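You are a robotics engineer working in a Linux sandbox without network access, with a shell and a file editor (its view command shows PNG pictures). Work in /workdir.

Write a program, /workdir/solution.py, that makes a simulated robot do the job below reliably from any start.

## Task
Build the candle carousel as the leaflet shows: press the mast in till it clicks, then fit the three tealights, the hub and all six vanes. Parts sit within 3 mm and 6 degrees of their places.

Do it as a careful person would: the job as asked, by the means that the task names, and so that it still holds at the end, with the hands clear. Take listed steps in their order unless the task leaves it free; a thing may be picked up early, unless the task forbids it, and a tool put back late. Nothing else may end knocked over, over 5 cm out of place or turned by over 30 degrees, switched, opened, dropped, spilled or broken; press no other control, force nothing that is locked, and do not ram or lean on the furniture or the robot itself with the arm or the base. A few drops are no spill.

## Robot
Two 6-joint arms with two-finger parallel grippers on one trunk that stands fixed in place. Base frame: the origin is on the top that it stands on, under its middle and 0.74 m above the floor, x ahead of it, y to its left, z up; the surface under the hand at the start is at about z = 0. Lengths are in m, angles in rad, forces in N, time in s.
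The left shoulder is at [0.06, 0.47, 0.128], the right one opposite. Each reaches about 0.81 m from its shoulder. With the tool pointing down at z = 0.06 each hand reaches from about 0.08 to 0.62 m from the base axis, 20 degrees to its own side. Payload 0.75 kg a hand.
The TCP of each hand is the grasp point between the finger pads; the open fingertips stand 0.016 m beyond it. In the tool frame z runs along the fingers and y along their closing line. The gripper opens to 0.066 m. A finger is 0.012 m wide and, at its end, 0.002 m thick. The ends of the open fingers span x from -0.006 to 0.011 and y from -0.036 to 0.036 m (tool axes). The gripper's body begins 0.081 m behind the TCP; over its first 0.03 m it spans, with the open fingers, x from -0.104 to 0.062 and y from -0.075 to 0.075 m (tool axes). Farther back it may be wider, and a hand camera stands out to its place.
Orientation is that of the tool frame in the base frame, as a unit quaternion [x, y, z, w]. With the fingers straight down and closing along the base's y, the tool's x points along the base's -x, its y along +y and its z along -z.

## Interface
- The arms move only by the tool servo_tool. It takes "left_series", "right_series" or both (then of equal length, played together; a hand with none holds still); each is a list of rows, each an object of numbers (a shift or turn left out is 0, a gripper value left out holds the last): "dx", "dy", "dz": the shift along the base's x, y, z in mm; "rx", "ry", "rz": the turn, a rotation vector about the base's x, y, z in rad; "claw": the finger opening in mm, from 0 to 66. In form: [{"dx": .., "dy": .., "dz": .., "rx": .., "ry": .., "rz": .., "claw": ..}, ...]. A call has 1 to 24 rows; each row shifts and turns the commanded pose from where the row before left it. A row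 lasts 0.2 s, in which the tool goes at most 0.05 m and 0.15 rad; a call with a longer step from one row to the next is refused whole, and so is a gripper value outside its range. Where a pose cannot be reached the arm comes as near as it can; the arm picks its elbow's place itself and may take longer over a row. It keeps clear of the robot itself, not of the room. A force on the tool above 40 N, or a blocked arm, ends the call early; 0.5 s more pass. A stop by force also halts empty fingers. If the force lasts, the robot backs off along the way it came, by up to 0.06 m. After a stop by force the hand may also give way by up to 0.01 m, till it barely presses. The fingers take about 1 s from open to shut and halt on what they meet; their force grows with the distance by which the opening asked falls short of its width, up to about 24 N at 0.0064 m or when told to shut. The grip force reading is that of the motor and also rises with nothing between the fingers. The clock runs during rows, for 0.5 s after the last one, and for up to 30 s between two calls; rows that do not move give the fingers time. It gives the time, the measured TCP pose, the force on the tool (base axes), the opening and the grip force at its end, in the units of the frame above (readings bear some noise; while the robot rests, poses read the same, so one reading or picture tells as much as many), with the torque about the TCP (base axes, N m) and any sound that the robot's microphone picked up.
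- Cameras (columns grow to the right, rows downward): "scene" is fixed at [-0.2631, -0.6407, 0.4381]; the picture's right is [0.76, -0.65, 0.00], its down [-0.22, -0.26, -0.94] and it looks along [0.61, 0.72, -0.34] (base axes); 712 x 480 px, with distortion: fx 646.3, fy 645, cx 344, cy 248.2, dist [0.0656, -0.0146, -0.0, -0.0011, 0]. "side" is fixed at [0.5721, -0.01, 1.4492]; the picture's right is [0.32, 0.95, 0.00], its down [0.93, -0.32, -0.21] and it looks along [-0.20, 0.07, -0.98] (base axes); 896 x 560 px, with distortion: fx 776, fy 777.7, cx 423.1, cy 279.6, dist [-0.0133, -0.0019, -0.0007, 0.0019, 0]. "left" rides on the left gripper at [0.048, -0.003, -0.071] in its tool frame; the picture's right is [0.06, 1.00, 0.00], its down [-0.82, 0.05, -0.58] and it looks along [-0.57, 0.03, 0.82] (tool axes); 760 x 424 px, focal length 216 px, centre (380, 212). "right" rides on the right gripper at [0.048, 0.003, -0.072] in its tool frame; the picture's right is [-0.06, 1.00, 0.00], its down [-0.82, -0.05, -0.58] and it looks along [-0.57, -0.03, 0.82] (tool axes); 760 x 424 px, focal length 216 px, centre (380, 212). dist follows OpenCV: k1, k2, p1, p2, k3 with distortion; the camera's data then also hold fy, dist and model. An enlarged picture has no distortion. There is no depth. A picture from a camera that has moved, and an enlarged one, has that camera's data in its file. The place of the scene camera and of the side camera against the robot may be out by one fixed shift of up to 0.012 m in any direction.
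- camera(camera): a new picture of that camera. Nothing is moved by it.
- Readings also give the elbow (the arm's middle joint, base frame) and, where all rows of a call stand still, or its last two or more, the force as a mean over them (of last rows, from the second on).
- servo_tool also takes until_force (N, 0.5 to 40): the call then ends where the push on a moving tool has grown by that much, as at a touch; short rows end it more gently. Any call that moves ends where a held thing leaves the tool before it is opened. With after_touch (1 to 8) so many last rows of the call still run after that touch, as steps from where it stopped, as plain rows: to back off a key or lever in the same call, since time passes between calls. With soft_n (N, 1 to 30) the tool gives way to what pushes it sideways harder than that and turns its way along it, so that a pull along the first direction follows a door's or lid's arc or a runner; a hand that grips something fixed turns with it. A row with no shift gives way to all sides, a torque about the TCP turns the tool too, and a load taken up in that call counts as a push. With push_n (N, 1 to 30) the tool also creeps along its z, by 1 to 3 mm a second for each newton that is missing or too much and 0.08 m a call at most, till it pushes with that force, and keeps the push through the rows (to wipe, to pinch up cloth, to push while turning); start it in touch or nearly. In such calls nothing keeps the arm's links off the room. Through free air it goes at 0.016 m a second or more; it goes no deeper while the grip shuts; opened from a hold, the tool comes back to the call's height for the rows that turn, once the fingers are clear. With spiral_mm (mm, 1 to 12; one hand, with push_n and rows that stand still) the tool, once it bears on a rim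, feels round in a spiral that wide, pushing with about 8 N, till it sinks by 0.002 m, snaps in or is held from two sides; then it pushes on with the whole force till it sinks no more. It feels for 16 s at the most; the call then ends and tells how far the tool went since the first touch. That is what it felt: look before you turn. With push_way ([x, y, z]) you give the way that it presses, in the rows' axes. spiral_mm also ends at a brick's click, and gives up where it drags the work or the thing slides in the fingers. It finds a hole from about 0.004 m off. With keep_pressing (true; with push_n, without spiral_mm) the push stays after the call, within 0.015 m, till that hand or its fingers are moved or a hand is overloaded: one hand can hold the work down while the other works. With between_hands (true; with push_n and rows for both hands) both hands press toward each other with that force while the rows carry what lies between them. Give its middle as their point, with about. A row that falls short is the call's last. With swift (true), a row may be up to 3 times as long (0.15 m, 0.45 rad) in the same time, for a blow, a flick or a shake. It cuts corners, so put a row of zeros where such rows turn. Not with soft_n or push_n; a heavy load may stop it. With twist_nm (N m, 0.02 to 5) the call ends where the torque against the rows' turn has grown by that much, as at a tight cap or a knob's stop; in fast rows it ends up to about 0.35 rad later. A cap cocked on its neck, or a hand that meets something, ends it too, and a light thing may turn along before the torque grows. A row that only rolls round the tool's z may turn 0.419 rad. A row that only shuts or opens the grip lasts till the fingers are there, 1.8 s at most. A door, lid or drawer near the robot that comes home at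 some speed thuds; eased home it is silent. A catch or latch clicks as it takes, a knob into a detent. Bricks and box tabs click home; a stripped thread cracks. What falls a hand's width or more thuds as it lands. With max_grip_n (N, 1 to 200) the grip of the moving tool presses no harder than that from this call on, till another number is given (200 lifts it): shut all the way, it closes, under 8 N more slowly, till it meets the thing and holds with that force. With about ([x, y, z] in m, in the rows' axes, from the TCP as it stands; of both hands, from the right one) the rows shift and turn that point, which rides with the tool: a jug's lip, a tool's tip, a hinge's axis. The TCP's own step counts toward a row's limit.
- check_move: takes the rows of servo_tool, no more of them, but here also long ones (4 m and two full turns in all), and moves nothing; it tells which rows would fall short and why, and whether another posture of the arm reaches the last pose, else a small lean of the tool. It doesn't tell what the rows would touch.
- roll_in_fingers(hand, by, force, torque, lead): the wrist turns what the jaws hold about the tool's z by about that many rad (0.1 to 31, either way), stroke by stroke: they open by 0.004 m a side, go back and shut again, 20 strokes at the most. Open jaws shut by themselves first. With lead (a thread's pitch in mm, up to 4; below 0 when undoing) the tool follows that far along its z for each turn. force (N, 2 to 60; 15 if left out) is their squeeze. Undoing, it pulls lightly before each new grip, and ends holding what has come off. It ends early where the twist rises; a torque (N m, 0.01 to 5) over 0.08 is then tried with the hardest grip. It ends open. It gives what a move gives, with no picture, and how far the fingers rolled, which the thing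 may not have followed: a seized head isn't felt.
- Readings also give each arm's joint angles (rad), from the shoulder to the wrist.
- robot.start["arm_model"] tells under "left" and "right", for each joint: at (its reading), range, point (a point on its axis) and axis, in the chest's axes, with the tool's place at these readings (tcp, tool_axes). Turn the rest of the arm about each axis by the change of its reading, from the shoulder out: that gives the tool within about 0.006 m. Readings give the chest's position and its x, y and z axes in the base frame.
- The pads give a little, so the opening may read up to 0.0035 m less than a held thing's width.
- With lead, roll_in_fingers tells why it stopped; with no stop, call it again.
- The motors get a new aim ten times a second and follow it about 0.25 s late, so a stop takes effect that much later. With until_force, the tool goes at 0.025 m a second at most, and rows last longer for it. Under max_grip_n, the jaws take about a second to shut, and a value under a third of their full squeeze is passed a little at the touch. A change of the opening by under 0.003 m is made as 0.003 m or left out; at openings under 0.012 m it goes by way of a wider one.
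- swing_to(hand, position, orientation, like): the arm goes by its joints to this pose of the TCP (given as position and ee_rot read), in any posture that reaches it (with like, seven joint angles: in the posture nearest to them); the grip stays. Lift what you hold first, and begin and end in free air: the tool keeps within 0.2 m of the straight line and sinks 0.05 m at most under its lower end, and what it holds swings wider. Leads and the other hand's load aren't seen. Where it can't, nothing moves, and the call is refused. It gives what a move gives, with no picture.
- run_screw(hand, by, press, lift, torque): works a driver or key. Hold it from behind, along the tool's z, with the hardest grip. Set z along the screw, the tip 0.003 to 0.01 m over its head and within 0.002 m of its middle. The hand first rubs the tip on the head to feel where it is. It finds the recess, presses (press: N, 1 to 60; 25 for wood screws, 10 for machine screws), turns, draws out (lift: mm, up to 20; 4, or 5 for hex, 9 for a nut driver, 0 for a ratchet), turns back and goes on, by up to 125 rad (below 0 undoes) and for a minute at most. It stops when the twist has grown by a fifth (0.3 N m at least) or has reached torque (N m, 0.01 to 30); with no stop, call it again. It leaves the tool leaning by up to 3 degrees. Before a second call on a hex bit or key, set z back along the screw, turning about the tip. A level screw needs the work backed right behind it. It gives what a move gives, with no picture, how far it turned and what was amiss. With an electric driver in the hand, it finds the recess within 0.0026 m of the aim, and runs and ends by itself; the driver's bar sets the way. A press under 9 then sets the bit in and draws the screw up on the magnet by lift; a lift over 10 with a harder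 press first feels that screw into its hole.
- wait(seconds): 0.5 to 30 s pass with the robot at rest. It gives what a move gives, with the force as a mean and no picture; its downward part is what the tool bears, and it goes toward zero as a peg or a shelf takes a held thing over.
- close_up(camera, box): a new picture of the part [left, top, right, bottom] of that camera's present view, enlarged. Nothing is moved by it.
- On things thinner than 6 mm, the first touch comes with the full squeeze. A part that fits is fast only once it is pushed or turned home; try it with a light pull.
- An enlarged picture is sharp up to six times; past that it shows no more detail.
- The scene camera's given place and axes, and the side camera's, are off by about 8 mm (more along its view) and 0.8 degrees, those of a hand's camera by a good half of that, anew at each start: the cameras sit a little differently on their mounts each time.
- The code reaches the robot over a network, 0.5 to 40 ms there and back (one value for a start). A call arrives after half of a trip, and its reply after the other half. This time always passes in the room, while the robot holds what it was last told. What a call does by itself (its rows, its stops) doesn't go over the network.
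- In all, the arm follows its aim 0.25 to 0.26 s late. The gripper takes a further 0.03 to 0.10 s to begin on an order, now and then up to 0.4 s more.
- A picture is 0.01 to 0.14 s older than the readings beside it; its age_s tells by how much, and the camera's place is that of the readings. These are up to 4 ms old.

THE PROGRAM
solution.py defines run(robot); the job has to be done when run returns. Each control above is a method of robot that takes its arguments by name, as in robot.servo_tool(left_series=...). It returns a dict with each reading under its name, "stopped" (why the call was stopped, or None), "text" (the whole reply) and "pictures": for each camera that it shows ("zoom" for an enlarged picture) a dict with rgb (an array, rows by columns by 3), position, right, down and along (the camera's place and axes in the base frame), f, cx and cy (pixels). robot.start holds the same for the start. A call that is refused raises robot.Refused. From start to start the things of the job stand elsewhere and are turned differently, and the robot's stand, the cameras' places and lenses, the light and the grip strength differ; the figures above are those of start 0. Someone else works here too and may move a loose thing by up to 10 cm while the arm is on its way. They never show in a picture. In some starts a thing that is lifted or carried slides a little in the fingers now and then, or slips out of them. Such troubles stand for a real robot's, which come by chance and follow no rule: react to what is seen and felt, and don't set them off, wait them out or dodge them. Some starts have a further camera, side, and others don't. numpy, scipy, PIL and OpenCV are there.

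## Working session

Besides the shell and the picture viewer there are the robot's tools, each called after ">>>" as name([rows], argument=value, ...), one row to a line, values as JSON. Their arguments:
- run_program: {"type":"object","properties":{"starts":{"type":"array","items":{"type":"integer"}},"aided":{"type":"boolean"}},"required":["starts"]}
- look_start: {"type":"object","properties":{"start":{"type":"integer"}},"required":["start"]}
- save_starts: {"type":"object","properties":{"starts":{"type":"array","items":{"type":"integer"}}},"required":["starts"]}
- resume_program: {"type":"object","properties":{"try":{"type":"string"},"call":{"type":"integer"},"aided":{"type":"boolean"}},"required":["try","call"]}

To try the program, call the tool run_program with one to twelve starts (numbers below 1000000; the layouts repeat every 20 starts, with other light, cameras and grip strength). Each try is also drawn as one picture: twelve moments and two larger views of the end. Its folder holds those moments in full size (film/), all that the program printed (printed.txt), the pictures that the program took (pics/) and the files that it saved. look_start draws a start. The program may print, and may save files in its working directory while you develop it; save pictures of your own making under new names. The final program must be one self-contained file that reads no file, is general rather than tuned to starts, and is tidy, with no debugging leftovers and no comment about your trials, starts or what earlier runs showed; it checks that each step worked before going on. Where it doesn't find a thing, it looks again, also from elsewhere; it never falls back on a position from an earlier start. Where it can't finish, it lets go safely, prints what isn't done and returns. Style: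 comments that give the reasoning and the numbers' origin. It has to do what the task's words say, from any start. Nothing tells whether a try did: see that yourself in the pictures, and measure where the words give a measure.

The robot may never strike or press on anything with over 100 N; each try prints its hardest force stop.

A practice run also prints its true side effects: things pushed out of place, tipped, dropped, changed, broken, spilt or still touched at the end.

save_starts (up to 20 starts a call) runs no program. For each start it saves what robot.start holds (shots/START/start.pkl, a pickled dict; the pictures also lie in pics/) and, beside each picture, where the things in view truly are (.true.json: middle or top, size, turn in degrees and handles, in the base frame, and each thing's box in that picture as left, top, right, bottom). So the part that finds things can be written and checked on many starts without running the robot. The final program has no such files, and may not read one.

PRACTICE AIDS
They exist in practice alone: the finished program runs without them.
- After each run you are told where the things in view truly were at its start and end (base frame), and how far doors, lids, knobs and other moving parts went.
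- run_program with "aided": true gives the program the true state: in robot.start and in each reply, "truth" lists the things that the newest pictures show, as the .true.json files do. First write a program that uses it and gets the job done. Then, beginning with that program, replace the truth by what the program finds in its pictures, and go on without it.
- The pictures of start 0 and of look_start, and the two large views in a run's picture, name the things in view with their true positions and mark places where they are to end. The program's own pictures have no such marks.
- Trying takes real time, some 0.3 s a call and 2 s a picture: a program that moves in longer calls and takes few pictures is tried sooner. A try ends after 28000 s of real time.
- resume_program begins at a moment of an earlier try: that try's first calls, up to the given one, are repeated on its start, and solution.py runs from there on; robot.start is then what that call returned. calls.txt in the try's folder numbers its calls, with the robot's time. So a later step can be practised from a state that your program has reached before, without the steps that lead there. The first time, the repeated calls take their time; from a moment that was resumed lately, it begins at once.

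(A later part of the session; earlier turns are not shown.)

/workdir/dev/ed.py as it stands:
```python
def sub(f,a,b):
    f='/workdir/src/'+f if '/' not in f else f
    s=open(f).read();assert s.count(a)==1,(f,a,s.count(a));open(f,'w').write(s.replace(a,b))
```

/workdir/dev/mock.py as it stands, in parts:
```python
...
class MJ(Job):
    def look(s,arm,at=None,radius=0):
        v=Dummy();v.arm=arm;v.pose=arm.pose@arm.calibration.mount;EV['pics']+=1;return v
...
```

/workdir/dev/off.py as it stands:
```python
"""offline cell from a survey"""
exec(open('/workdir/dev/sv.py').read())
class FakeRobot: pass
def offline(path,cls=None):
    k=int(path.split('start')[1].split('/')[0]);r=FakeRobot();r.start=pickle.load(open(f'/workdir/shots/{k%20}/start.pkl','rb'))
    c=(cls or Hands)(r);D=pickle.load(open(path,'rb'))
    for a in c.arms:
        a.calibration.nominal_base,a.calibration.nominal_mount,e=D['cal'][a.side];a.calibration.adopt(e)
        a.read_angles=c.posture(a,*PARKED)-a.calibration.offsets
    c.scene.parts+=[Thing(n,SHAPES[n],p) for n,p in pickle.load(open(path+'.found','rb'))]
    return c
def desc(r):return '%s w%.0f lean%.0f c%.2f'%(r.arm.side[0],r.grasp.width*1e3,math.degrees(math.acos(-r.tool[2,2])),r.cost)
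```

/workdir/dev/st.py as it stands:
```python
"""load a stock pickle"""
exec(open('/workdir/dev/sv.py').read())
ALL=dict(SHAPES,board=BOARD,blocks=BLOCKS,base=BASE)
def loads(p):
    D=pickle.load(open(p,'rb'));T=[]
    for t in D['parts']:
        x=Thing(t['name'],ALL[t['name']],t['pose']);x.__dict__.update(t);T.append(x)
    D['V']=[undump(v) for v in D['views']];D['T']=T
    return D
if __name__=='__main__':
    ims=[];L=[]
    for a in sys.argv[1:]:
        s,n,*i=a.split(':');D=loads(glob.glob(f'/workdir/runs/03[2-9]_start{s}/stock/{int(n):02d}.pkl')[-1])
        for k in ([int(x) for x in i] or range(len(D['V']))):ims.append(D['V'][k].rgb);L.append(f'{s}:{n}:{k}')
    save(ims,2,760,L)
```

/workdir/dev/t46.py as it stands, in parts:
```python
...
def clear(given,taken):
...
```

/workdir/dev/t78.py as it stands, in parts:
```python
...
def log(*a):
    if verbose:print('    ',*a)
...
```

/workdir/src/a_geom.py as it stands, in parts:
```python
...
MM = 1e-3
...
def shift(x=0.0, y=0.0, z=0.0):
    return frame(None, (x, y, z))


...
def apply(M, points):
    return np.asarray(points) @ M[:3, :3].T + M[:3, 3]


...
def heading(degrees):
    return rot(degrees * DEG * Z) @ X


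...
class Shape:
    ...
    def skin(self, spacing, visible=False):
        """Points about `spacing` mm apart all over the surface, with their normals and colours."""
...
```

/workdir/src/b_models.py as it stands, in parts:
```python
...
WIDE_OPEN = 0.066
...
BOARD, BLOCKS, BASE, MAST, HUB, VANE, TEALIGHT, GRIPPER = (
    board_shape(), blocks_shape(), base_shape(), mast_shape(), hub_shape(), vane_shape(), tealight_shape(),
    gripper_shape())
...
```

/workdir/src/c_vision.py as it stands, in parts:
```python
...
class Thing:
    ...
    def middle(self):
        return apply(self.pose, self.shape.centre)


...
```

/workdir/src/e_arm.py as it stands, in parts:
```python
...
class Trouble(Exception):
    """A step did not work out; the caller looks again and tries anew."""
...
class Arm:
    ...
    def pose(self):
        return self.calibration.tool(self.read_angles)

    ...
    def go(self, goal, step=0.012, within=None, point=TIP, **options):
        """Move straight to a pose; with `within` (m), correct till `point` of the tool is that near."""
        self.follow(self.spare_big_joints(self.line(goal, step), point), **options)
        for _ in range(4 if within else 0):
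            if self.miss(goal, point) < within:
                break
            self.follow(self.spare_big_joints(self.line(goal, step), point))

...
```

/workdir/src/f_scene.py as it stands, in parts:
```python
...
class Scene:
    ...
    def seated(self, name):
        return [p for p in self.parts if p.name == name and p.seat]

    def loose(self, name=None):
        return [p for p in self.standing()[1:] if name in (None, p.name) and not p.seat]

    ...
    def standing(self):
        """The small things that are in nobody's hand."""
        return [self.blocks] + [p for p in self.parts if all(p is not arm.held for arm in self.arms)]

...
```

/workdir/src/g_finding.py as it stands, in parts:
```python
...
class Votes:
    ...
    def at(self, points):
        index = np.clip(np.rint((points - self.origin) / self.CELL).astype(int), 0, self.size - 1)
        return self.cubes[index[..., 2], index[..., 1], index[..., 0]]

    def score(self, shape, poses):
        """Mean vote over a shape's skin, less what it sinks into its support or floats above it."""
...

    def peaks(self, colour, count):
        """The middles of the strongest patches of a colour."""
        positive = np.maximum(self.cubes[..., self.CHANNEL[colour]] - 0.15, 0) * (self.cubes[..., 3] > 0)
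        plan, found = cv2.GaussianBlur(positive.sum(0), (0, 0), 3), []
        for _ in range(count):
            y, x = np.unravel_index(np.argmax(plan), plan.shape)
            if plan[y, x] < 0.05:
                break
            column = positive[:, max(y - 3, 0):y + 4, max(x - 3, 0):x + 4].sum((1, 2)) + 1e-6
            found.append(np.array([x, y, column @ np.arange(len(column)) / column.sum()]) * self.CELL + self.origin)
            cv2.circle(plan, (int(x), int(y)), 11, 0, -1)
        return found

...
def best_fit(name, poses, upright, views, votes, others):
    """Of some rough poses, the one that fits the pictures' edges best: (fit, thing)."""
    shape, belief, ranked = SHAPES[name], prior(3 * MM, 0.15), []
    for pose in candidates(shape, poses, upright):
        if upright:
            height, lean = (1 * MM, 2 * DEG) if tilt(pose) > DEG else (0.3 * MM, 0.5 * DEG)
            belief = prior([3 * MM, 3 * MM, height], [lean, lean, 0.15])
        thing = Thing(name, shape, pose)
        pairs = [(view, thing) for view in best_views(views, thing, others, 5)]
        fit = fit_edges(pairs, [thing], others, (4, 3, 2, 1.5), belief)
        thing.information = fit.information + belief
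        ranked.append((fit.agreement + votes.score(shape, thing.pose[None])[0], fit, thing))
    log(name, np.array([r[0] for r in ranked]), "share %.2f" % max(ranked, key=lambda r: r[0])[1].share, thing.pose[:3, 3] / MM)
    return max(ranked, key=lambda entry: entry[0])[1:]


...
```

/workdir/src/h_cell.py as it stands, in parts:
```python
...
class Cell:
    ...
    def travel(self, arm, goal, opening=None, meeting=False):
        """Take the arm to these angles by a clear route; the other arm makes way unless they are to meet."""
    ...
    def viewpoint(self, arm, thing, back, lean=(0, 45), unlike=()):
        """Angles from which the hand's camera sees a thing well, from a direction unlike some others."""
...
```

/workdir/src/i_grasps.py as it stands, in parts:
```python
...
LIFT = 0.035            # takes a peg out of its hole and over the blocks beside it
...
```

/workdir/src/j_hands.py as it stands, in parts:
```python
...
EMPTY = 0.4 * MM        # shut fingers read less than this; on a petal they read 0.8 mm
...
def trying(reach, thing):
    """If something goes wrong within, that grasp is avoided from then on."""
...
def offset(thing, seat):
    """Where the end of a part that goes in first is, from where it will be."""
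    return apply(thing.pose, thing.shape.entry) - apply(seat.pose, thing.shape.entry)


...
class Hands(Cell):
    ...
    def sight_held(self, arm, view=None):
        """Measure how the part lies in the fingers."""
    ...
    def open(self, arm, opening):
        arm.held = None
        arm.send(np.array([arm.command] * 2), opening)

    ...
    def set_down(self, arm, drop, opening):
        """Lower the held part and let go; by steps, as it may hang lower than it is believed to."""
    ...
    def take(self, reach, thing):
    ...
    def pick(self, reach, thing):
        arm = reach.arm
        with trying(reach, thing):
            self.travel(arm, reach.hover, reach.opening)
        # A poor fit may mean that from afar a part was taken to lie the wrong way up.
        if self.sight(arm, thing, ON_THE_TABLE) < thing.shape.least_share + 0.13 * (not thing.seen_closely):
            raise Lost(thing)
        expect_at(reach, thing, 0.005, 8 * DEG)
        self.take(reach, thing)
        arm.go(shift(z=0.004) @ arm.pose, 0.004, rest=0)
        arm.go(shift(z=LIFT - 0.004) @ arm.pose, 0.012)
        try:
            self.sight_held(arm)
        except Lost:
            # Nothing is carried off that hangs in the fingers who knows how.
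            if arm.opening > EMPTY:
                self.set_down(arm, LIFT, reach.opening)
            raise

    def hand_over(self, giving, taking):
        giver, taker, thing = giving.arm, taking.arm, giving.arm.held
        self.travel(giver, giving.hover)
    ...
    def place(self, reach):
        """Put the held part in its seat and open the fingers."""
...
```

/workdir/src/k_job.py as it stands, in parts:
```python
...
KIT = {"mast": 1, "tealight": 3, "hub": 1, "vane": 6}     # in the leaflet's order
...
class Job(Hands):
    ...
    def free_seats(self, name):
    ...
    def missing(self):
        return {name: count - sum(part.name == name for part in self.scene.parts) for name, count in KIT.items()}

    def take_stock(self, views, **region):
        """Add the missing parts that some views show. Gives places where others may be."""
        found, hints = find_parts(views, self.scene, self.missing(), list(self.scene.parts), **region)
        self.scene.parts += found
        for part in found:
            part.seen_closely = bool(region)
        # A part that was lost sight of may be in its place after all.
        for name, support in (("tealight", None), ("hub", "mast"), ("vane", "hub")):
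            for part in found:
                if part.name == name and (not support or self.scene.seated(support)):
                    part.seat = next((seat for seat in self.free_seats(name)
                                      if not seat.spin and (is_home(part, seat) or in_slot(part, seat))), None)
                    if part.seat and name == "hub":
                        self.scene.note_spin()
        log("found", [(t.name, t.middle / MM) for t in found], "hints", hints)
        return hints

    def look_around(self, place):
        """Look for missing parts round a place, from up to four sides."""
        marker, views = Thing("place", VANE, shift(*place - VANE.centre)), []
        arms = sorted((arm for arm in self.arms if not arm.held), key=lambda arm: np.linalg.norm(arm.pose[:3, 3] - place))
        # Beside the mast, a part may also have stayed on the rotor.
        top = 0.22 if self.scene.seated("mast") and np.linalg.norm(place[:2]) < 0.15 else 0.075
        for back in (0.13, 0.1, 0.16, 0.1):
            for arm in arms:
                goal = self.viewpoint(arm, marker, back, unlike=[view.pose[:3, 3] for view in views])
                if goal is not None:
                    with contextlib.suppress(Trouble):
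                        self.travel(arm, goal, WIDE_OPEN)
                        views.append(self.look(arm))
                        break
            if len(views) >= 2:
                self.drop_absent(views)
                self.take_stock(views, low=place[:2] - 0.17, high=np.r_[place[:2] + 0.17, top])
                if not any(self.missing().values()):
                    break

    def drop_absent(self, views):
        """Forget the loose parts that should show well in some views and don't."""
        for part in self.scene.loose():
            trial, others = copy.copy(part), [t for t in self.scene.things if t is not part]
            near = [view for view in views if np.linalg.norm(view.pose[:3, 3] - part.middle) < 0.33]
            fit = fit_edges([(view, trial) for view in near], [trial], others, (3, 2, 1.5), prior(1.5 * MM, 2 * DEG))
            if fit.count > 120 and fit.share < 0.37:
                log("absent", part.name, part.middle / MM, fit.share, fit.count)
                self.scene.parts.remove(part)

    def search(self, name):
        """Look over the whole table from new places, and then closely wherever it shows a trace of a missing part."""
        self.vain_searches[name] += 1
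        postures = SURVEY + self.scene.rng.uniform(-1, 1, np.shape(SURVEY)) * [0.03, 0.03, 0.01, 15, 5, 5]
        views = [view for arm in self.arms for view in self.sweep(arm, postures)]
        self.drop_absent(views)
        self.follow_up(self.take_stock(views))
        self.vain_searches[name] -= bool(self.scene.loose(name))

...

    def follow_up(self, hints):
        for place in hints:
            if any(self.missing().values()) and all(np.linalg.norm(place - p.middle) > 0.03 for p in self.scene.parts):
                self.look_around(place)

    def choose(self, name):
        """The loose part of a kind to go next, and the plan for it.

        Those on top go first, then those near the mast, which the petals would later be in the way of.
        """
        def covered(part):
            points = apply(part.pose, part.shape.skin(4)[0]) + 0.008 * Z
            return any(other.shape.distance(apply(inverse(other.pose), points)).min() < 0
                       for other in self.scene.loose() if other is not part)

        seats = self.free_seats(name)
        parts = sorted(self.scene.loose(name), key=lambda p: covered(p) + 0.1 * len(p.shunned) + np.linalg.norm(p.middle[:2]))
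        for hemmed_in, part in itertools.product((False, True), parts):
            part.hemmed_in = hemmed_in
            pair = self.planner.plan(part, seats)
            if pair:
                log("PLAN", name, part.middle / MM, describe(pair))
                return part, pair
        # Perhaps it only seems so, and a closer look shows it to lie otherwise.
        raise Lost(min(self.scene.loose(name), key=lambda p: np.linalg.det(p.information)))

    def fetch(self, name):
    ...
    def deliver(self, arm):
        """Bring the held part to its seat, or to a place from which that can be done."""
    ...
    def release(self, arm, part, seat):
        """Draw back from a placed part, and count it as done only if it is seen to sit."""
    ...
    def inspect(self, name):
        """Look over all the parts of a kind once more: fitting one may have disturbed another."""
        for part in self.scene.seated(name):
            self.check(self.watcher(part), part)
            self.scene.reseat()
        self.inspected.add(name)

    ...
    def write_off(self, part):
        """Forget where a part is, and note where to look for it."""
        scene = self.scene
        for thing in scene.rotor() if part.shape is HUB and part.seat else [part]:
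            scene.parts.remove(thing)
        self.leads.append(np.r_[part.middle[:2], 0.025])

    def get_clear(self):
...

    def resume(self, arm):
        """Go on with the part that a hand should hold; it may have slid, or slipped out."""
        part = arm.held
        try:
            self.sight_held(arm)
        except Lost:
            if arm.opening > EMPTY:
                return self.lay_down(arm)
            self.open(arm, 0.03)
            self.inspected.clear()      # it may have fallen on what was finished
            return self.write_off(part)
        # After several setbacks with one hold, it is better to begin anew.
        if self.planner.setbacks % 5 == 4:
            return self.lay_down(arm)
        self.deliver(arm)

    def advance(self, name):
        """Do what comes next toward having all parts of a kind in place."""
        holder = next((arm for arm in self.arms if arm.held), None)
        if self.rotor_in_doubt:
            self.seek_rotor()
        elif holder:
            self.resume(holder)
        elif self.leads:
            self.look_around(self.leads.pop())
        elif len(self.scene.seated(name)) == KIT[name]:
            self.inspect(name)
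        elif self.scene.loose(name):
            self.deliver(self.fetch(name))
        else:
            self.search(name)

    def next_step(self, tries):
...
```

View /workdir/v/a.png

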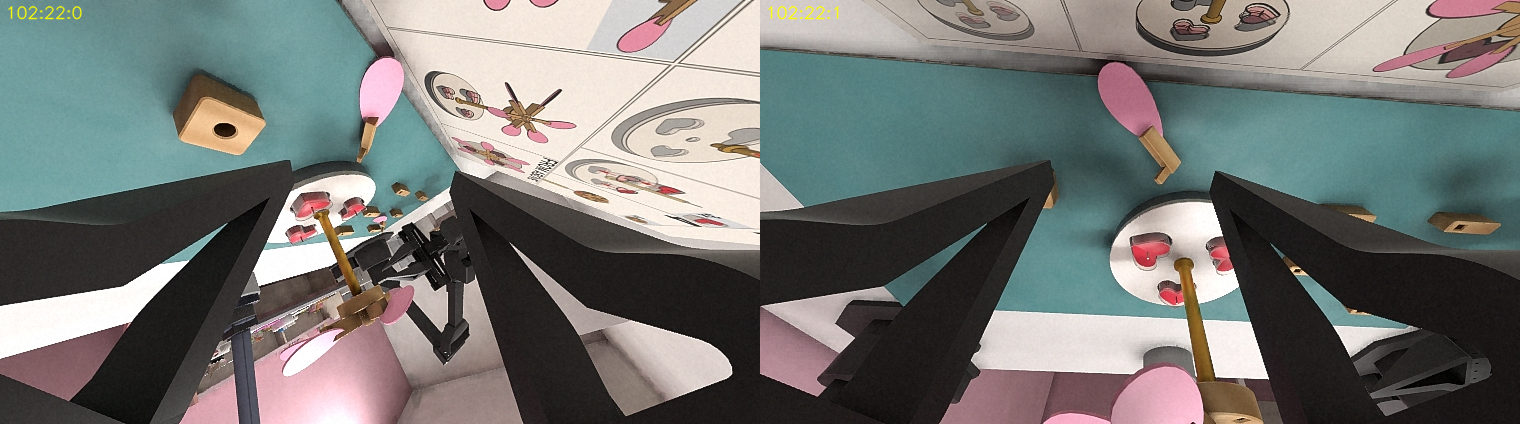

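```bash
cd /workdir; python3 - <<'E'
exec(open('/workdir/dev/ed.py').read())
sub('j_hands.py','''        self.take(reach, thing)
        arm.go(shift(z=0.004) @ arm.pose, 0.004, rest=0)
        arm.go(shift(z=LIFT - 0.004) @ arm.pose, 0.012)
        try:
            self.sight_held(arm)
        except Lost:
            # Nothing is carried off that hangs in the fingers who knows how.
            if arm.opening > EMPTY:
                self.set_down(arm, LIFT, reach.opening)
            raise
''','''        self.take(reach, thing)
        lying, low = thing.pose, arm.pose[2, 3]
        try:
            with trying(reach, thing):
                arm.go(shift(z=0.004) @ arm.pose, 0.004, rest=0)
                arm.go(shift(z=LIFT - 0.004) @ arm.pose, 0.012)
                self.sight_held(arm)
        except Trouble:
            # Nothing is carried off that hangs in the fingers who knows how. It is sought where it was, first.
            self.set_down(arm, max(arm.pose[2, 3] - low, 0) * (arm.opening > EMPTY), reach.opening)
            thing.pose = lying
            raise Trouble("the %s slipped" % thing.name) from None
''')
sub('k_job.py','''        log("found", [(t.name, t.middle / MM) for t in found], "hints", hints)
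        return hints
''','''        log("found", [(t.name, t.middle / MM) for t in found], "hints", hints)
        return [hint for hint in hints if all(np.linalg.norm(hint - part.middle) > 0.03 for part in self.scene.parts)]
''')
s=open('/workdir/src/k_job.py').read()
a=s.index('    def look_around(self, place):');b=s.index('    def drop_absent(self, views):')
s=s[:a]+'''    def look_around(self, place):
        """Look for missing parts round a place, from up to four sides. Gives places where others may be."""
        marker, views, hints = Thing("place", VANE, shift(*place - VANE.centre)), [], []
        arms = sorted((arm for arm in self.arms if not arm.held), key=lambda arm: np.linalg.norm(arm.pose[:3, 3] - place))
        # A part may have stayed on the rotor, and the mast may be standing.
        top = 0.22 if place[2] > 0.075 or not (self.scene.seated("mast") or self.scene.loose("mast")) else 0.075
        for back in (0.16, 0.14, 0.1, 0.1):
            for lean, arm in itertools.product(((0, 30), (45, 45)), arms):
                goal = self.viewpoint(arm, marker, back, lean, [view.pose[:3, 3] for view in views])
                if goal is not None:
                    with contextlib.suppress(Trouble):
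                        self.travel(arm, goal, WIDE_OPEN)
                        views.append(self.look(arm))
                        break
            if len(views) >= 2:
                self.drop_absent(views)
                hints = self.take_stock(views, low=place[:2] - 0.17, high=np.r_[place[:2] + 0.17, top])
                if not any(self.missing().values()):
                    break
        return hints

    def follow_up(self, places):
        """Look round some places, and round those that this leads to, till nothing is missing; six at the most."""
        visited = []
        while places and any(self.missing().values()) and len(visited) < 6:
            place, *places = places
            if all(np.linalg.norm(place - other) > 0.05 for other in visited):
                visited.append(place)
                places += self.look_around(place)

'''+s[b:]
a=s.index('    def follow_up(self, hints):');b=s.index('    def choose(self, name):')
s=s[:a]+s[b:]
open('/workdir/src/k_job.py','w').write(s)
sub('k_job.py','''        self.vain_searches[name] += 1
        postures''','''        self.vain_searches[name] += 1
        missed = self.missing()[name]
        postures''')
sub('k_job.py','self.vain_searches[name] -= bool(self.scene.loose(name))','self.vain_searches[name] -= self.missing()[name] < missed')
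sub('k_job.py','''        self.leads.append(np.r_[part.middle[:2], 0.025])
''','''        if scene.seated("hub") and part.middle[2] > 0.14 and np.linalg.norm(part.middle[:2]) < 0.12:
            self.leads.append(np.r_[part.middle[:2], 0.17])     # it may have been caught on the rotor
        self.leads.append(np.r_[part.middle[:2], 0.025])
''')
sub('k_job.py','''            self.open(arm, 0.03)
            self.inspected.clear()      # it may have fallen on what was finished
            return self.write_off(part)
''','''            return self.note_drop(arm)
''')
sub('k_job.py','''    def resume(self, arm):
''','''    def note_drop(self, arm):
        """A part has slipped out. If that was right over a seat, it may well have dropped into it."""
        part = arm.held
        self.open(arm, min(arm.gripped + 0.007, WIDE_OPEN))
        self.inspected.clear()      # it may have fallen on what was finished
        for seat in self.free_seats(part.name):
            if not seat.spin and math.hypot(*offset(part, seat)[:2]) < 0.008:
                part.pose = seat.pose
                return self.release(arm, part, seat)
        self.write_off(part)

    def resume(self, arm):
''')
sub('k_job.py','''            self.look_around(self.leads.pop())
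        elif len(self.scene.seated(name)) == KIT[name]:
            self.inspect(name)
        elif self.scene.loose(name):
            self.deliver(self.fetch(name))
        else:
            self.search(name)
''','''            leads, self.leads = self.leads, []
            self.follow_up(leads)
        elif len(self.scene.seated(name)) == KIT[name]:
            self.inspect(name)
        elif self.scene.loose(name) and (self.vain_searches[name] or not self.missing()[name]):
            self.deliver(self.fetch(name))
        else:       # at once, as later the petals may be in the way of what is found
            self.search(name)
''')
sub('g_finding.py','''    def peaks(self, colour, count):
''','''    def overhang(self, thing):
        """How far the middle of a thing's skin lies beyond all the points that it rests on."""
        points = apply(thing.pose, thing.shape.skin(3)[0])
        gaps = self.at(points)[:, 3]
        levers = points.mean(0) - points[gaps < gaps.min() + 3 * MM]
        return max(0, *((levers @ heading(azimuth)).min() for azimuth in range(0, 360, 20)))

    def peaks(self, colour, count):
''')
sub('g_finding.py','''        ranked.append((fit.agreement + votes.score(shape, thing.pose[None])[0], fit, thing))
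''','''        # From above, a hub that rests on its knob looks like one that leans on nothing.
        unsteady = 0.02 * votes.overhang(thing) / MM if shape is HUB and not upright else 0
        ranked.append((fit.agreement + votes.score(shape, thing.pose[None])[0] - unsteady, fit, thing))
''')
E
timeout 550 python3 dev/t78.py hub -v 100:8 100:9 102:5 106:7 109:4 104:6 | cut -c1-200
```

```text
     hub [1.02 1.02 1.02 0.73 0.72 0.73] share 0.57 [42.73 99.26 35.13]
100:8 2 views 2s ['at [44. 98. 36.] tilt 98 ERR 1.3 true tilt 100']
     hub [0.63 0.64 0.62 0.63] share 0.27 [-115.69  107.15    9.3 ]
     hub [0.47 0.49 0.5  0.48] share 0.19 [-120.17  106.19    9.48]
     hub [0.5  0.64 0.62 0.53] share 0.27 [-118.41  106.44    9.15]
     hub [0.49 0.47 0.52 0.54] share 0.18 [-118.13  106.28    9.18]
     hub [1.29 1.25 1.27 0.97 1.12 1.11 1.22 1.15 1.16 1.11 0.95 1.1 ] share 0.81 [-114.26  110.63   25.76]
100:9 2 views 3s ['at [-114.  111.   25.] tilt 141 ERR 0.5 true tilt 140']
     hub [0.51 0.47 0.2  0.29] share 0.43 [ 69.7  121.3    8.99]
     hub [0.25 0.22 0.28 0.37] share 0.32 [ 66.98 122.14   9.04]
     hub [0.55 0.58 0.52 0.49] share 0.54 [ 70.26 125.62   9.02]
     hub [0.8  1.13 0.67 0.68 0.69 0.71 1.12 0.59 0.85 1.05 0.88 0.95] share 0.89 [ 65.16 117.66  35.71]
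102:5 2 views 2s ['at [ 65. 117.  37.] tilt 29 ERR 1.3 true tilt 29']
     hub [0.53 0.45 0.47 0.46] share 0.29 [110.89  -4.1    9.03]
     hub [0.34 0.31 0.44 0.39] share 0.29 [112.37   2.05   9.01]
     hub [0.5  0.46 0.63 0.51] share 0.49 [113.34  -8.66   8.92]
     hub [0.27 0.27 0.27 0.2 ] share 0.15 [94.09  8.07  9.06]
     hub [0.63 0.43 0.63 0.39 0.45 0.41] share 0.47 [96.91  1.73 33.27]
     hub [ 0.24  0.23  0.22 -0.17 -0.08 -0.1 ] share 0.38 [92.3   7.08 35.99]
     hub [0.27 0.18 0.25 0.26 0.3  0.28 0.65 0.65 0.66 0.17 0.1  0.14] share 0.40 [110.65   2.56  27.45]
     hub [0.57 0.46 0.45 0.15 0.15 0.15] share 0.52 [112.64  -5.51  28.69]
104:6 3 views 3s ['-- true', [(array([122., -17.,  26.]), 0)], 'hints', [[104.0, 0.0, 29.0], [87.0, 23.0, 42.0]]]
     hub [1.21 1.3  1.3  1.17] share 0.82 [-164.75   50.21    6.6 ]
106:7 2 views 1s ['at [-170.   50.   23.] tilt 17 ERR 1.4 true tilt 16']
     hub [0.65 0.65 0.64 0.62] share 0.49 [123.54  12.44   9.1 ]
     hub [0.17 0.16 0.17 0.17] share 0.19 [103.87   5.29   9.01]
     hub [0.72 0.66 0.64 0.58 0.53 0.53 0.62 0.65 0.68 0.63 0.6  0.61] share 0.46 [118.74   0.6   35.48]
     hub [0.66 0.66 0.67 0.63 0.63 0.62 0.36 0.33 0.3  0.29 0.55 0.26] share 0.33 [99.18  3.86 47.5 ]
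     hub [0.39 0.45 0.39 0.26 0.27 0.26 0.41 0.43 0.43 0.31 0.23 0.37] share 0.37 [73.7   6.94 60.01]
109:4 2 views 2s ['-- true', [(array([115.,  17.,  25.]), 140)], 'hints', [[101.0, 1.0, 55.0], [74.0, -1.0, 79.0]]]
```

```bash
cd /workdir; ls; wc -l src/*.py; cat dev/build.py; cat dev/x_fault.py; cat dev/x_full.py
```

```text
dev
pics
runs
shots
solution.py
src
start0
v
   300 src/a_geom.py
   125 src/b_models.py
   271 src/c_vision.py
   129 src/d_kinematics.py
   226 src/e_arm.py
   219 src/f_scene.py
   256 src/g_finding.py
   228 src/h_cell.py
   374 src/i_grasps.py
   456 src/j_hands.py
   371 src/k_job.py
  2955 total
"""python3 dev/build.py [driver.py]  -> solution.py = src modules (+ xlib + dev driver); no driver = final (log lines stripped)"""
import sys,glob,os,re
os.chdir('/workdir')
parts=[open(f).read().rstrip('\n') for f in sorted(glob.glob('src/*.py'))]
if len(sys.argv)>1:parts+=[open(f).read().rstrip('\n') for f in ['dev/xlib.py']+sys.argv[1:]]
s='\n\n\n'.join(parts)+'\n'
if len(sys.argv)==1:s=re.sub(r'(?m)^ *(log|keep)\(.*\n','',s)
open('solution.py','w').write(s)
import py_compile;py_compile.compile('solution.py',doraise=True,cfile='/tmp/x.pyc');print('built',len(open('solution.py').readlines()),'lines')
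# drops parts on purpose in mid-carry, to exercise the recovery
class Faulty(Job):
    def __init__(s,r):
        super().__init__(r)
        s.frng=np.random.default_rng(int(abs(r.start['left_position'][0]*1e4+r.start['right_position'][1]*3e4)))
        s.carries=collections.Counter();s.ns=0
        s.when={'mast':{1},'tealight':{int(s.frng.integers(1,4))},'hub':{1},'vane':{int(s.frng.integers(1,6)),int(s.frng.integers(6,12))}}
        for k in list(s.when):
            if k not in FAULTS:s.when[k]=set()
    def drive(s,arm,way,opening=None):
        if arm.held:
            n=arm.held.name;s.carries[n]+=1
            if s.carries[n] in s.when[n]:
                pts=[arm.q]+list(way);u=s.frng.random()*len(way);k=int(u);mid=pts[k]+(u-k)*(pts[k+1]-pts[k])
                super().drive(arm,pts[1:k+1]+[mid])
                log('FAULT drop',n,arm.held.middle/MM)
                arm.send(np.array([arm.command]*4),min(arm.opening+0.012,0.066));arm.send(np.array([arm.command]*5),0.0)
                way=pts[k+1:]
        super().drive(arm,way,opening)
    def take_stock(s,views,**region):
        s.ns+=1
        if s.ns>1:
            os.makedirs('stock',exist_ok=True)
            pickle.dump(dict(views=[dump_view(v) for v in views],parts=[tdump(t) for t in s.scene.parts],missing=s.missing(),region=region,truth=_P.truth,origin=_P.origin),open('stock/%02d.pkl'%s.ns,'wb'))
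        before=list(s.scene.parts);h=super().take_stock(views,**region)
        if s.ns>1:
            for t in s.scene.parts:
                if t not in before:log('STOCK',s.ns,t.name,truth_error(t))
        return h
FAULTS=('mast','tealight','hub','vane')
Job=Faulty
_run=run
def run(robot):
    guarded(lambda:_run(Proxy(robot)),4200)
_run=run
def run(robot):
    guarded(lambda:_run(Proxy(robot)),3300)
```

```bash
cd /workdir; cat src/k_job.py
```

```text
# --------------------------------------------------------------------------
# The job: the leaflet's steps in their order, and what to do when one fails
# --------------------------------------------------------------------------

KIT = {"mast": 1, "tealight": 3, "hub": 1, "vane": 6}     # in the leaflet's order
TRIES_A_PART = 6


class Job(Hands):
    def __init__(self, robot):
        super().__init__(robot)
        self.leads = []             # places where a part has gone missing
        self.rotor_in_doubt = False
        self.vain_searches = collections.Counter()
        self.inspected = set()      # kinds of parts that have been seen complete

    def facing(self, arm):
        """The direction from the mast to an arm's shoulder."""
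        x, y = (arm.calibration.base - BASE_POSE)[:2, 3]
        return math.atan2(y, x)

    def free_seats(self, name):
        scene = self.scene
        if name == "mast":
            local = shift(z=(BASE_HEIGHT - SOCKET_DEPTH) * MM)
            return [Seat(scene.base, local @ turn(Z, k * 30 * DEG), SOCKET_DEPTH * MM) for k in range(12)]
        if name == "hub":
            # At best with a slot 30 degrees to either side of the left arm, which fits most vanes.
            local = shift(z=(MAST_LENGTH - NEEDLE_LENGTH) * MM) @ turn(Z, self.facing(self.left) + 30 * DEG)
            return [Seat(scene.seated("mast")[0], local @ turn(Z, k * 20 * DEG), NEEDLE_LENGTH * MM, 0.2 * (k % 3 > 0))
                    for k in range(18)]
        support, places, depth = ((scene.base, POCKETS, POCKET_DEPTH) if name == "tealight"
                                  else (scene.seated("hub")[0], SLOTS, PEG_LENGTH))
        seats = [Seat(support, local, depth * MM) for local in places
                 if not any(np.allclose(local, part.seat.local) for part in scene.seated(name))]
        if name == "vane" and scene.seated(name):
            # An arm reaches the slots within some 40 degrees of its own side; others have to be brought there.
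            for direction in [self.facing(arm) + aside * DEG for arm in self.arms for aside in (-25, 0, 25)]:
                spin, seat = min(((wrapped(direction - yaw(s.pose)), s) for s in seats if not s.spin),
                                 key=lambda entry: abs(entry[0]))
                if abs(spin) > 15 * DEG:
                    seats.append(Seat(support, seat.local, seat.depth, 0.6 + 0.3 * abs(spin), spin))
        return seats

    def missing(self):
        return {name: count - sum(part.name == name for part in self.scene.parts) for name, count in KIT.items()}

    def take_stock(self, views, **region):
        """Add the missing parts that some views show. Gives places where others may be."""
        found, hints = find_parts(views, self.scene, self.missing(), list(self.scene.parts), **region)
        self.scene.parts += found
        for part in found:
            part.seen_closely = bool(region)
        # A part that was lost sight of may be in its place after all.
        for name, support in (("tealight", None), ("hub", "mast"), ("vane", "hub")):
            for part in found:
                if part.name == name and (not support or self.scene.seated(support)):
                    part.seat = next((seat for seat in self.free_seats(name)
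                                      if not seat.spin and (is_home(part, seat) or in_slot(part, seat))), None)
                    if part.seat and name == "hub":
                        self.scene.note_spin()
        log("found", [(t.name, t.middle / MM) for t in found], "hints", hints)
        return [hint for hint in hints if all(np.linalg.norm(hint - part.middle) > 0.03 for part in self.scene.parts)]

    def look_around(self, place):
        """Look for missing parts round a place, from up to four sides. Gives places where others may be."""
        marker, views, hints = Thing("place", VANE, shift(*place - VANE.centre)), [], []
        arms = sorted((arm for arm in self.arms if not arm.held), key=lambda arm: np.linalg.norm(arm.pose[:3, 3] - place))
        # A part may have stayed on the rotor, and the mast may be standing.
        top = 0.22 if place[2] > 0.075 or not (self.scene.seated("mast") or self.scene.loose("mast")) else 0.075
        for back in (0.16, 0.14, 0.1, 0.1):
            for lean, arm in itertools.product(((0, 30), (45, 45)), arms):
                goal = self.viewpoint(arm, marker, back, lean, [view.pose[:3, 3] for view in views])
                if goal is not None:
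                    with contextlib.suppress(Trouble):
                        self.travel(arm, goal, WIDE_OPEN)
                        views.append(self.look(arm))
                        break
            if len(views) >= 2:
                self.drop_absent(views)
                hints = self.take_stock(views, low=place[:2] - 0.17, high=np.r_[place[:2] + 0.17, top])
                if not any(self.missing().values()):
                    break
        return hints

    def follow_up(self, places):
        """Look round some places, and round those that this leads to, till nothing is missing; six at the most."""
        visited = []
        while places and any(self.missing().values()) and len(visited) < 6:
            place, *places = places
            if all(np.linalg.norm(place - other) > 0.05 for other in visited):
                visited.append(place)
                places += self.look_around(place)

    def drop_absent(self, views):
        """Forget the loose parts that should show well in some views and don't."""
        for part in self.scene.loose():
            trial, others = copy.copy(part), [t for t in self.scene.things if t is not part]
            near = [view for view in views if np.linalg.norm(view.pose[:3, 3] - part.middle) < 0.33]
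            fit = fit_edges([(view, trial) for view in near], [trial], others, (3, 2, 1.5), prior(1.5 * MM, 2 * DEG))
            if fit.count > 120 and fit.share < 0.37:
                log("absent", part.name, part.middle / MM, fit.share, fit.count)
                self.scene.parts.remove(part)

    def search(self, name):
        """Look over the whole table from new places, and then closely wherever it shows a trace of a missing part."""
        self.vain_searches[name] += 1
        missed = self.missing()[name]
        postures = SURVEY + self.scene.rng.uniform(-1, 1, np.shape(SURVEY)) * [0.03, 0.03, 0.01, 15, 5, 5]
        views = [view for arm in self.arms for view in self.sweep(arm, postures)]
        self.drop_absent(views)
        self.follow_up(self.take_stock(views))
        self.vain_searches[name] -= self.missing()[name] < missed

    def seek_rotor(self):
        """Look for the hub on its needle from several sides, before believing that it has come off."""
        self.rotor_in_doubt = False
        hub, eyes = self.scene.rotor()[0], []
        for arm in 3 * [arm for arm in self.arms if not arm.held]:
            goal = self.viewpoint(arm, hub, 0.11, unlike=eyes)
            if goal is not None:
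                with contextlib.suppress(Trouble):
                    self.travel(arm, goal)
                    eyes.append((arm.pose @ arm.calibration.mount)[:3, 3])
                    return self.await_rotor(arm)
        if eyes:
            self.write_off(hub)

    def choose(self, name):
        """The loose part of a kind to go next, and the plan for it.

        Those on top go first, then those near the mast, which the petals would later be in the way of.
        """
        def covered(part):
            points = apply(part.pose, part.shape.skin(4)[0]) + 0.008 * Z
            return any(other.shape.distance(apply(inverse(other.pose), points)).min() < 0
                       for other in self.scene.loose() if other is not part)

        seats = self.free_seats(name)
        parts = sorted(self.scene.loose(name), key=lambda p: covered(p) + 0.1 * len(p.shunned) + np.linalg.norm(p.middle[:2]))
        for hemmed_in, part in itertools.product((False, True), parts):
            part.hemmed_in = hemmed_in
            pair = self.planner.plan(part, seats)
            if pair:
                log("PLAN", name, part.middle / MM, describe(pair))
                return part, pair
        # Perhaps it only seems so, and a closer look shows it to lie otherwise.
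        raise Lost(min(self.scene.loose(name), key=lambda p: np.linalg.det(p.information)))

    def fetch(self, name):
        for _ in range(4):
            part, pair = self.choose(name)
            if not pair.placing.seat.spin:
                break
            self.turn_rotor(self.arms, pair.placing.seat.spin)
        self.pick(pair.pick, part)
        return pair.pick.arm

    def deliver(self, arm):
        """Bring the held part to its seat, or to a place from which that can be done."""
        part = arm.held
        for _ in range(6):
            holding = Reach(arm, Grasp(inverse(arm.grip), arm.grasp.width, seats=arm.grasp.seats), None, None, 0)
            pair = self.planner.plan(part, self.free_seats(part.name), holding)
            log("DELIVER", part.name, pair and describe(pair))
            if not pair:
                break
            if pair.meeting:
                self.hand_over(*pair.meeting)
                arm = arm.other
            elif pair.placing.seat.spin:
                self.turn_rotor([arm.other], pair.placing.seat.spin)
            else:
                self.place(pair.placing)
                return self.release(arm, part, pair.placing.seat)
        self.lay_down(arm)

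    def release(self, arm, part, seat):
        """Draw back from a placed part, and count it as done only if it is seen to sit."""
        scene = self.scene
        part.information = prior(1.5 * MM, np.array([0.5, 0.5, 3]) * DEG)
        if seat.support is not scene.board and (part.shape is not MAST or arm.snapped):
            part.seat = self.free_seats("mast")[0] if part.shape is MAST else seat
        self.draw_back(arm)
        if part in scene.rotor():
            self.await_rotor(arm)
        if part.seat and part.shape is MAST:
            # Once it has clicked it is locked, and must not be pulled at whatever the picture says.
            with contextlib.suppress(Lost):
                part.doubtful = not self.sits(arm, part)
        elif part.seat:
            self.check(arm, part)
        scene.reseat()

    def check(self, arm, part):
        """See to it that a seated part is home, or else no longer counts as seated."""
        for presses_left in (2, 1, 0):
            part.doubtful = not self.sits(arm, part)
            if part.doubtful and not in_slot(part, part.seat):
                part.seat = None
                raise Trouble("the %s doesn't sit in its place" % part.name)
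            if not (part.doubtful and presses_left):
                return
            with contextlib.suppress(Trouble):
                arm = self.press_again(part)

    def inspect(self, name):
        """Look over all the parts of a kind once more: fitting one may have disturbed another."""
        for part in self.scene.seated(name):
            self.check(self.watcher(part), part)
            self.scene.reseat()
        self.inspected.add(name)

    def watcher(self, part):
        """An arm whose camera has a part in view; one is brought there if need be."""
        arms = sorted(self.arms, key=lambda arm: np.linalg.norm(arm.pose[:3, 3] - part.middle))
        for arm in arms:
            if self.in_view(arm, part):
                return arm
        for arm in arms:
            goal = self.viewpoint(arm, part, 0.1)
            if goal is not None:
                self.travel(arm, goal, WIDE_OPEN)
                return arm
        raise Trouble("the %s can't be looked at" % part.name)

    def lay_down(self, arm):
        """Set the held part down on a free spot of the board, however it lies in the fingers."""
        part, scene = arm.held, self.scene
        others = cKDTree(np.vstack([apply(t.pose, t.shape.skin(6)[0])[:, :2] for t in scene.standing()]))
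        options = []
        for x, y, spin, lean in itertools.product((-0.12, -0.06, 0, 0.06), np.arange(-0.36, 0.37, 0.04),
                                                  range(0, 360, 45), (0, 30)):
            tool = frame(rot(spin * DEG * Z) @ DOWN @ rot(lean * DEG * Y), (x, y, 0))
            points = apply(tool, np.vstack([apply(arm.grip, part.shape.outposts()), TIP]))
            # Room all round lets it be picked up again; the lower it can be let go, the better.
            room = min(others.query(points[:, :2])[0].min(), (BOARD_HALF - np.abs(points[:, :2])).min() + 0.01,
                       np.linalg.norm(points[:, :2] - BASE_POSE[:2, 3], axis=1).min() - BASE_RADIUS * MM)
            tool[2, 3] = BOARD_TOP + 0.002 - points[:, 2].min()
            options.append((np.ptp(points[:, 2]) - 2 * min(room, 0.03) + 0.02 * abs(y), tool))
        for _, tool in sorted(options, key=lambda option: option[0]):
            q = arm.angles(np.array([shift(z=0.08) @ tool, tool, tool @ shift(z=-HOVER)]), 1)
            if (np.abs(q - q[1]).max() < 0.8 and scene.arm_gap(arm, q[:1], other=False)[0] > ROUTE_MARGIN
                    and scene.hand_gap(tool, WIDE_OPEN, scene.standing()) > 0):
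                break
        else:
            raise Trouble("there is no room to lay the %s down" % part.name)
        self.travel(arm, q[0])
        self.set_down(arm, arm.pose[2, 3] - tool[2, 3], min(arm.opening + 0.025, WIDE_OPEN))
        self.write_off(part)

    def write_off(self, part):
        """Forget where a part is, and note where to look for it."""
        scene = self.scene
        for thing in scene.rotor() if part.shape is HUB and part.seat else [part]:
            scene.parts.remove(thing)
        if scene.seated("hub") and part.middle[2] > 0.14 and np.linalg.norm(part.middle[:2]) < 0.12:
            self.leads.append(np.r_[part.middle[:2], 0.17])     # it may have been caught on the rotor
        self.leads.append(np.r_[part.middle[:2], 0.025])

    def get_clear(self):
        """After a step has broken off, take the hands straight out of any tight place."""
        for arm in sorted(self.arms, key=lambda arm: bool(arm.held)):
            if self.scene.arm_gap(arm, arm.q[None])[0] < 0:
                with contextlib.suppress(Trouble):
                    if not arm.held:
                        self.let_go(arm, min(arm.opening + 0.004, WIDE_OPEN))
                    elif self.scene.arm_gap(arm, arm.q[None], other=False)[0] < 0:
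                        arm.go(shift(z=0.02) @ arm.pose, 0.006)

    def note_drop(self, arm):
        """A part has slipped out. If that was right over a seat, it may well have dropped into it."""
        part = arm.held
        self.open(arm, min(arm.gripped + 0.007, WIDE_OPEN))
        self.inspected.clear()      # it may have fallen on what was finished
        for seat in self.free_seats(part.name):
            if not seat.spin and math.hypot(*offset(part, seat)[:2]) < 0.008:
                part.pose = seat.pose
                return self.release(arm, part, seat)
        self.write_off(part)

    def resume(self, arm):
        """Go on with the part that a hand should hold; it may have slid, or slipped out."""
        part = arm.held
        try:
            self.sight_held(arm)
        except Lost:
            if arm.opening > EMPTY:
                return self.lay_down(arm)
            return self.note_drop(arm)
        # After several setbacks with one hold, it is better to begin anew.
        if self.planner.setbacks % 5 == 4:
            return self.lay_down(arm)
        self.deliver(arm)

    def advance(self, name):
        """Do what comes next toward having all parts of a kind in place."""
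        holder = next((arm for arm in self.arms if arm.held), None)
        if self.rotor_in_doubt:
            self.seek_rotor()
        elif holder:
            self.resume(holder)
        elif self.leads:
            leads, self.leads = self.leads, []
            self.follow_up(leads)
        elif len(self.scene.seated(name)) == KIT[name]:
            self.inspect(name)
        elif self.scene.loose(name) and (self.vain_searches[name] or not self.missing()[name]):
            self.deliver(self.fetch(name))
        else:       # at once, as later the petals may be in the way of what is found
            self.search(name)

    def next_step(self, tries):
        for name, count in KIT.items():
            complete = len(self.scene.seated(name)) == count
            if not complete or (count > 1 and name not in self.inspected):
                if tries[name] < TRIES_A_PART * count + 8 and self.vain_searches[name] < 3:
                    return name
                if not complete and name != "tealight":     # the other parts don't rest on these
                    break
        return None

    def assemble(self):
        tries = collections.Counter()
        while name := self.next_step(tries):
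            tries[name] += 1
            fitted = len(self.scene.seated(name))
            try:
                self.advance(name)
                if len(self.scene.seated(name)) > fitted:
                    self.planner.setbacks = 0
            except (Trouble, ValueError, ArithmeticError) as trouble:   # the last two: a degenerate fit
                log("TROUBLE", traceback.format_exc(limit=-3))
                self.planner.setbacks += 1
                lost = trouble.thing if isinstance(trouble, Lost) else None
                if lost in self.scene.seated("hub"):
                    self.rotor_in_doubt = True
                elif lost in self.scene.standing():
                    self.write_off(lost)
                self.get_clear()
            keep(self, "%s%d" % (name, len(self.scene.seated(name))))

    def build(self):
        self.follow_up(self.take_stock(self.survey()))
        keep(self, "survey")
        self.assemble()

    def finish(self):
        """Leave the hands empty and clear of the work, and say what is not done."""
        for arm in self.arms:
            with contextlib.suppress(Trouble):
                if arm.held:
                    self.lay_down(arm)
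        for arm in self.arms:
            with contextlib.suppress(Trouble):
                self.park(arm)
        for name, count in KIT.items():
            seated = self.scene.seated(name)
            if len(seated) < count:
                print("Not done: %d of %d %s(s) not fitted." % (count - len(seated), count, name))
            if any(part.doubtful for part in seated):
                print("Not sure: a %s may not be quite home." % name)


def run(robot):
    job = Job(robot)
    try:
        job.build()
    except Trouble as trouble:
        print("Stopped early:", trouble)
    job.finish()
```

```bash
cd /workdir; cat dev/mock.py | head -80; python3 dev/build.py dev/x_full.py; time timeout 500 python3 dev/mock.py runs/031_start70/state_survey.pkl 2>&1 | tail -15
```

```text
"""logic/planner test: perfect arms and eyes. python3 dev/mock.py path... [-v]"""
exec(open('/workdir/dev/off.py').read())
exec(open('/workdir/dev/xlib.py').read())
MAXT=2
VERB='-v' in sys.argv
EV=collections.Counter()
def log(*a):
    if a[0]=='TROUBLE':
        EV['trouble']+=1;print('  T:',[l.split(', in ')[-1] for l in a[1].split('\n') if ', in ' in l],a[1].strip().split('\n')[-1])
        if EV['trouble']>=MAXT:raise KeyError('troubles')
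    elif a[0]=="show":EV["show" if a[1] is not None else "noshow"]+=1
    elif VERB and a[0] in("PLAN","DELIVER","drag"):print(*a)
    if a[0]=='drag':EV['drag']+=1
    if a[0]=='DELIVER' and a[2] and 'MEET' in a[2]:EV['meet']+=1
    if a[0]=='DELIVER' and a[2] and 'on board' in a[2]:EV['board']+=1
def keep(*a,**k):pass
rng=np.random.default_rng(1)
def follow(s,path,opening=None,rest=1):
    EV['rows']+=len(path)+rest+2.5
    s.read_angles=path[-1]-s.calibration.offsets;s.command=s.read_angles
    if opening is not None:s.opening=opening
    if s.held:s.held.pose=s.pose@s.grip
def send(s,c,opening=None):
    EV['rows']+=5
    if opening is not None:s.opening=opening
def call(s,m,**k):s.snapped=True;EV['rows']+=5
Arm.follow,Arm.send,Arm.anchor,Arm.call=follow,send,lambda s:None,call
FakeRobot.wait=FakeRobot.servo_tool=None
class MJ(Job):
    def look(s,arm,at=None,radius=0):
        v=Dummy();v.arm=arm;v.pose=arm.pose@arm.calibration.mount;EV['pics']+=1;return v
    def refit(s,t,views,belief,slack=None,riders=()):return 1.0
    def sight_rotor(s,arm,view=None):s.scene.reseat();EV['pics']+=2;return 0
    def shut(s,arm,w):arm.opening=w-.001;arm.reply={arm.side+'_contact_force':0};return True
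    def take(s,reach,t):
        Job.take(s,reach,t);a=reach.arm
        a.grip=moved(a.grip,rng.normal(size=6)*[.0008,0,.001,.01,.025,.015]);t.pose=a.pose@a.grip
    def in_view(s,a,t):return True
    def sight_held(s,a,view=None):
        if "-u" in sys.argv and view is not None:a.unsure=True
    def search(s,n):raise KeyError('search')
def load(p):
    if p.endswith('survey.pkl') and 'state_' not in p:return offline(p,MJ)
    r=FakeRobot();r.start={};r.Refused=KeyError;c=restore(r,p,MJ);return c
if __name__=='__main__':
  for p in [a for a in sys.argv[1:] if a[0]!='-']:
    c=load(p);EV.clear();t0=time.process_time()
    for a in c.arms:a.command=a.read_angles;a.reply={a.side+'_contact_force':0}
    watchdog(400)
    try:c.assemble()
    except KeyError as e:print(repr(e))
    print(p,{n:len(c.scene.seated(n)) for n in KIT},dict(EV),'sim~%.0f cpu %.0f'%(EV['rows']*.2,time.process_time()-t0),flush=True)
built 3064 lines
runs/031_start70/state_survey.pkl {'mast': 1, 'tealight': 3, 'hub': 1, 'vane': 6} {'rows': 1988.0, 'pics': 104, 'board': 1, 'meet': 6, 'drag': 1} sim~398 cpu 75
real	1m15.020s
user	1m15.742s
sys	0m0.151s
```

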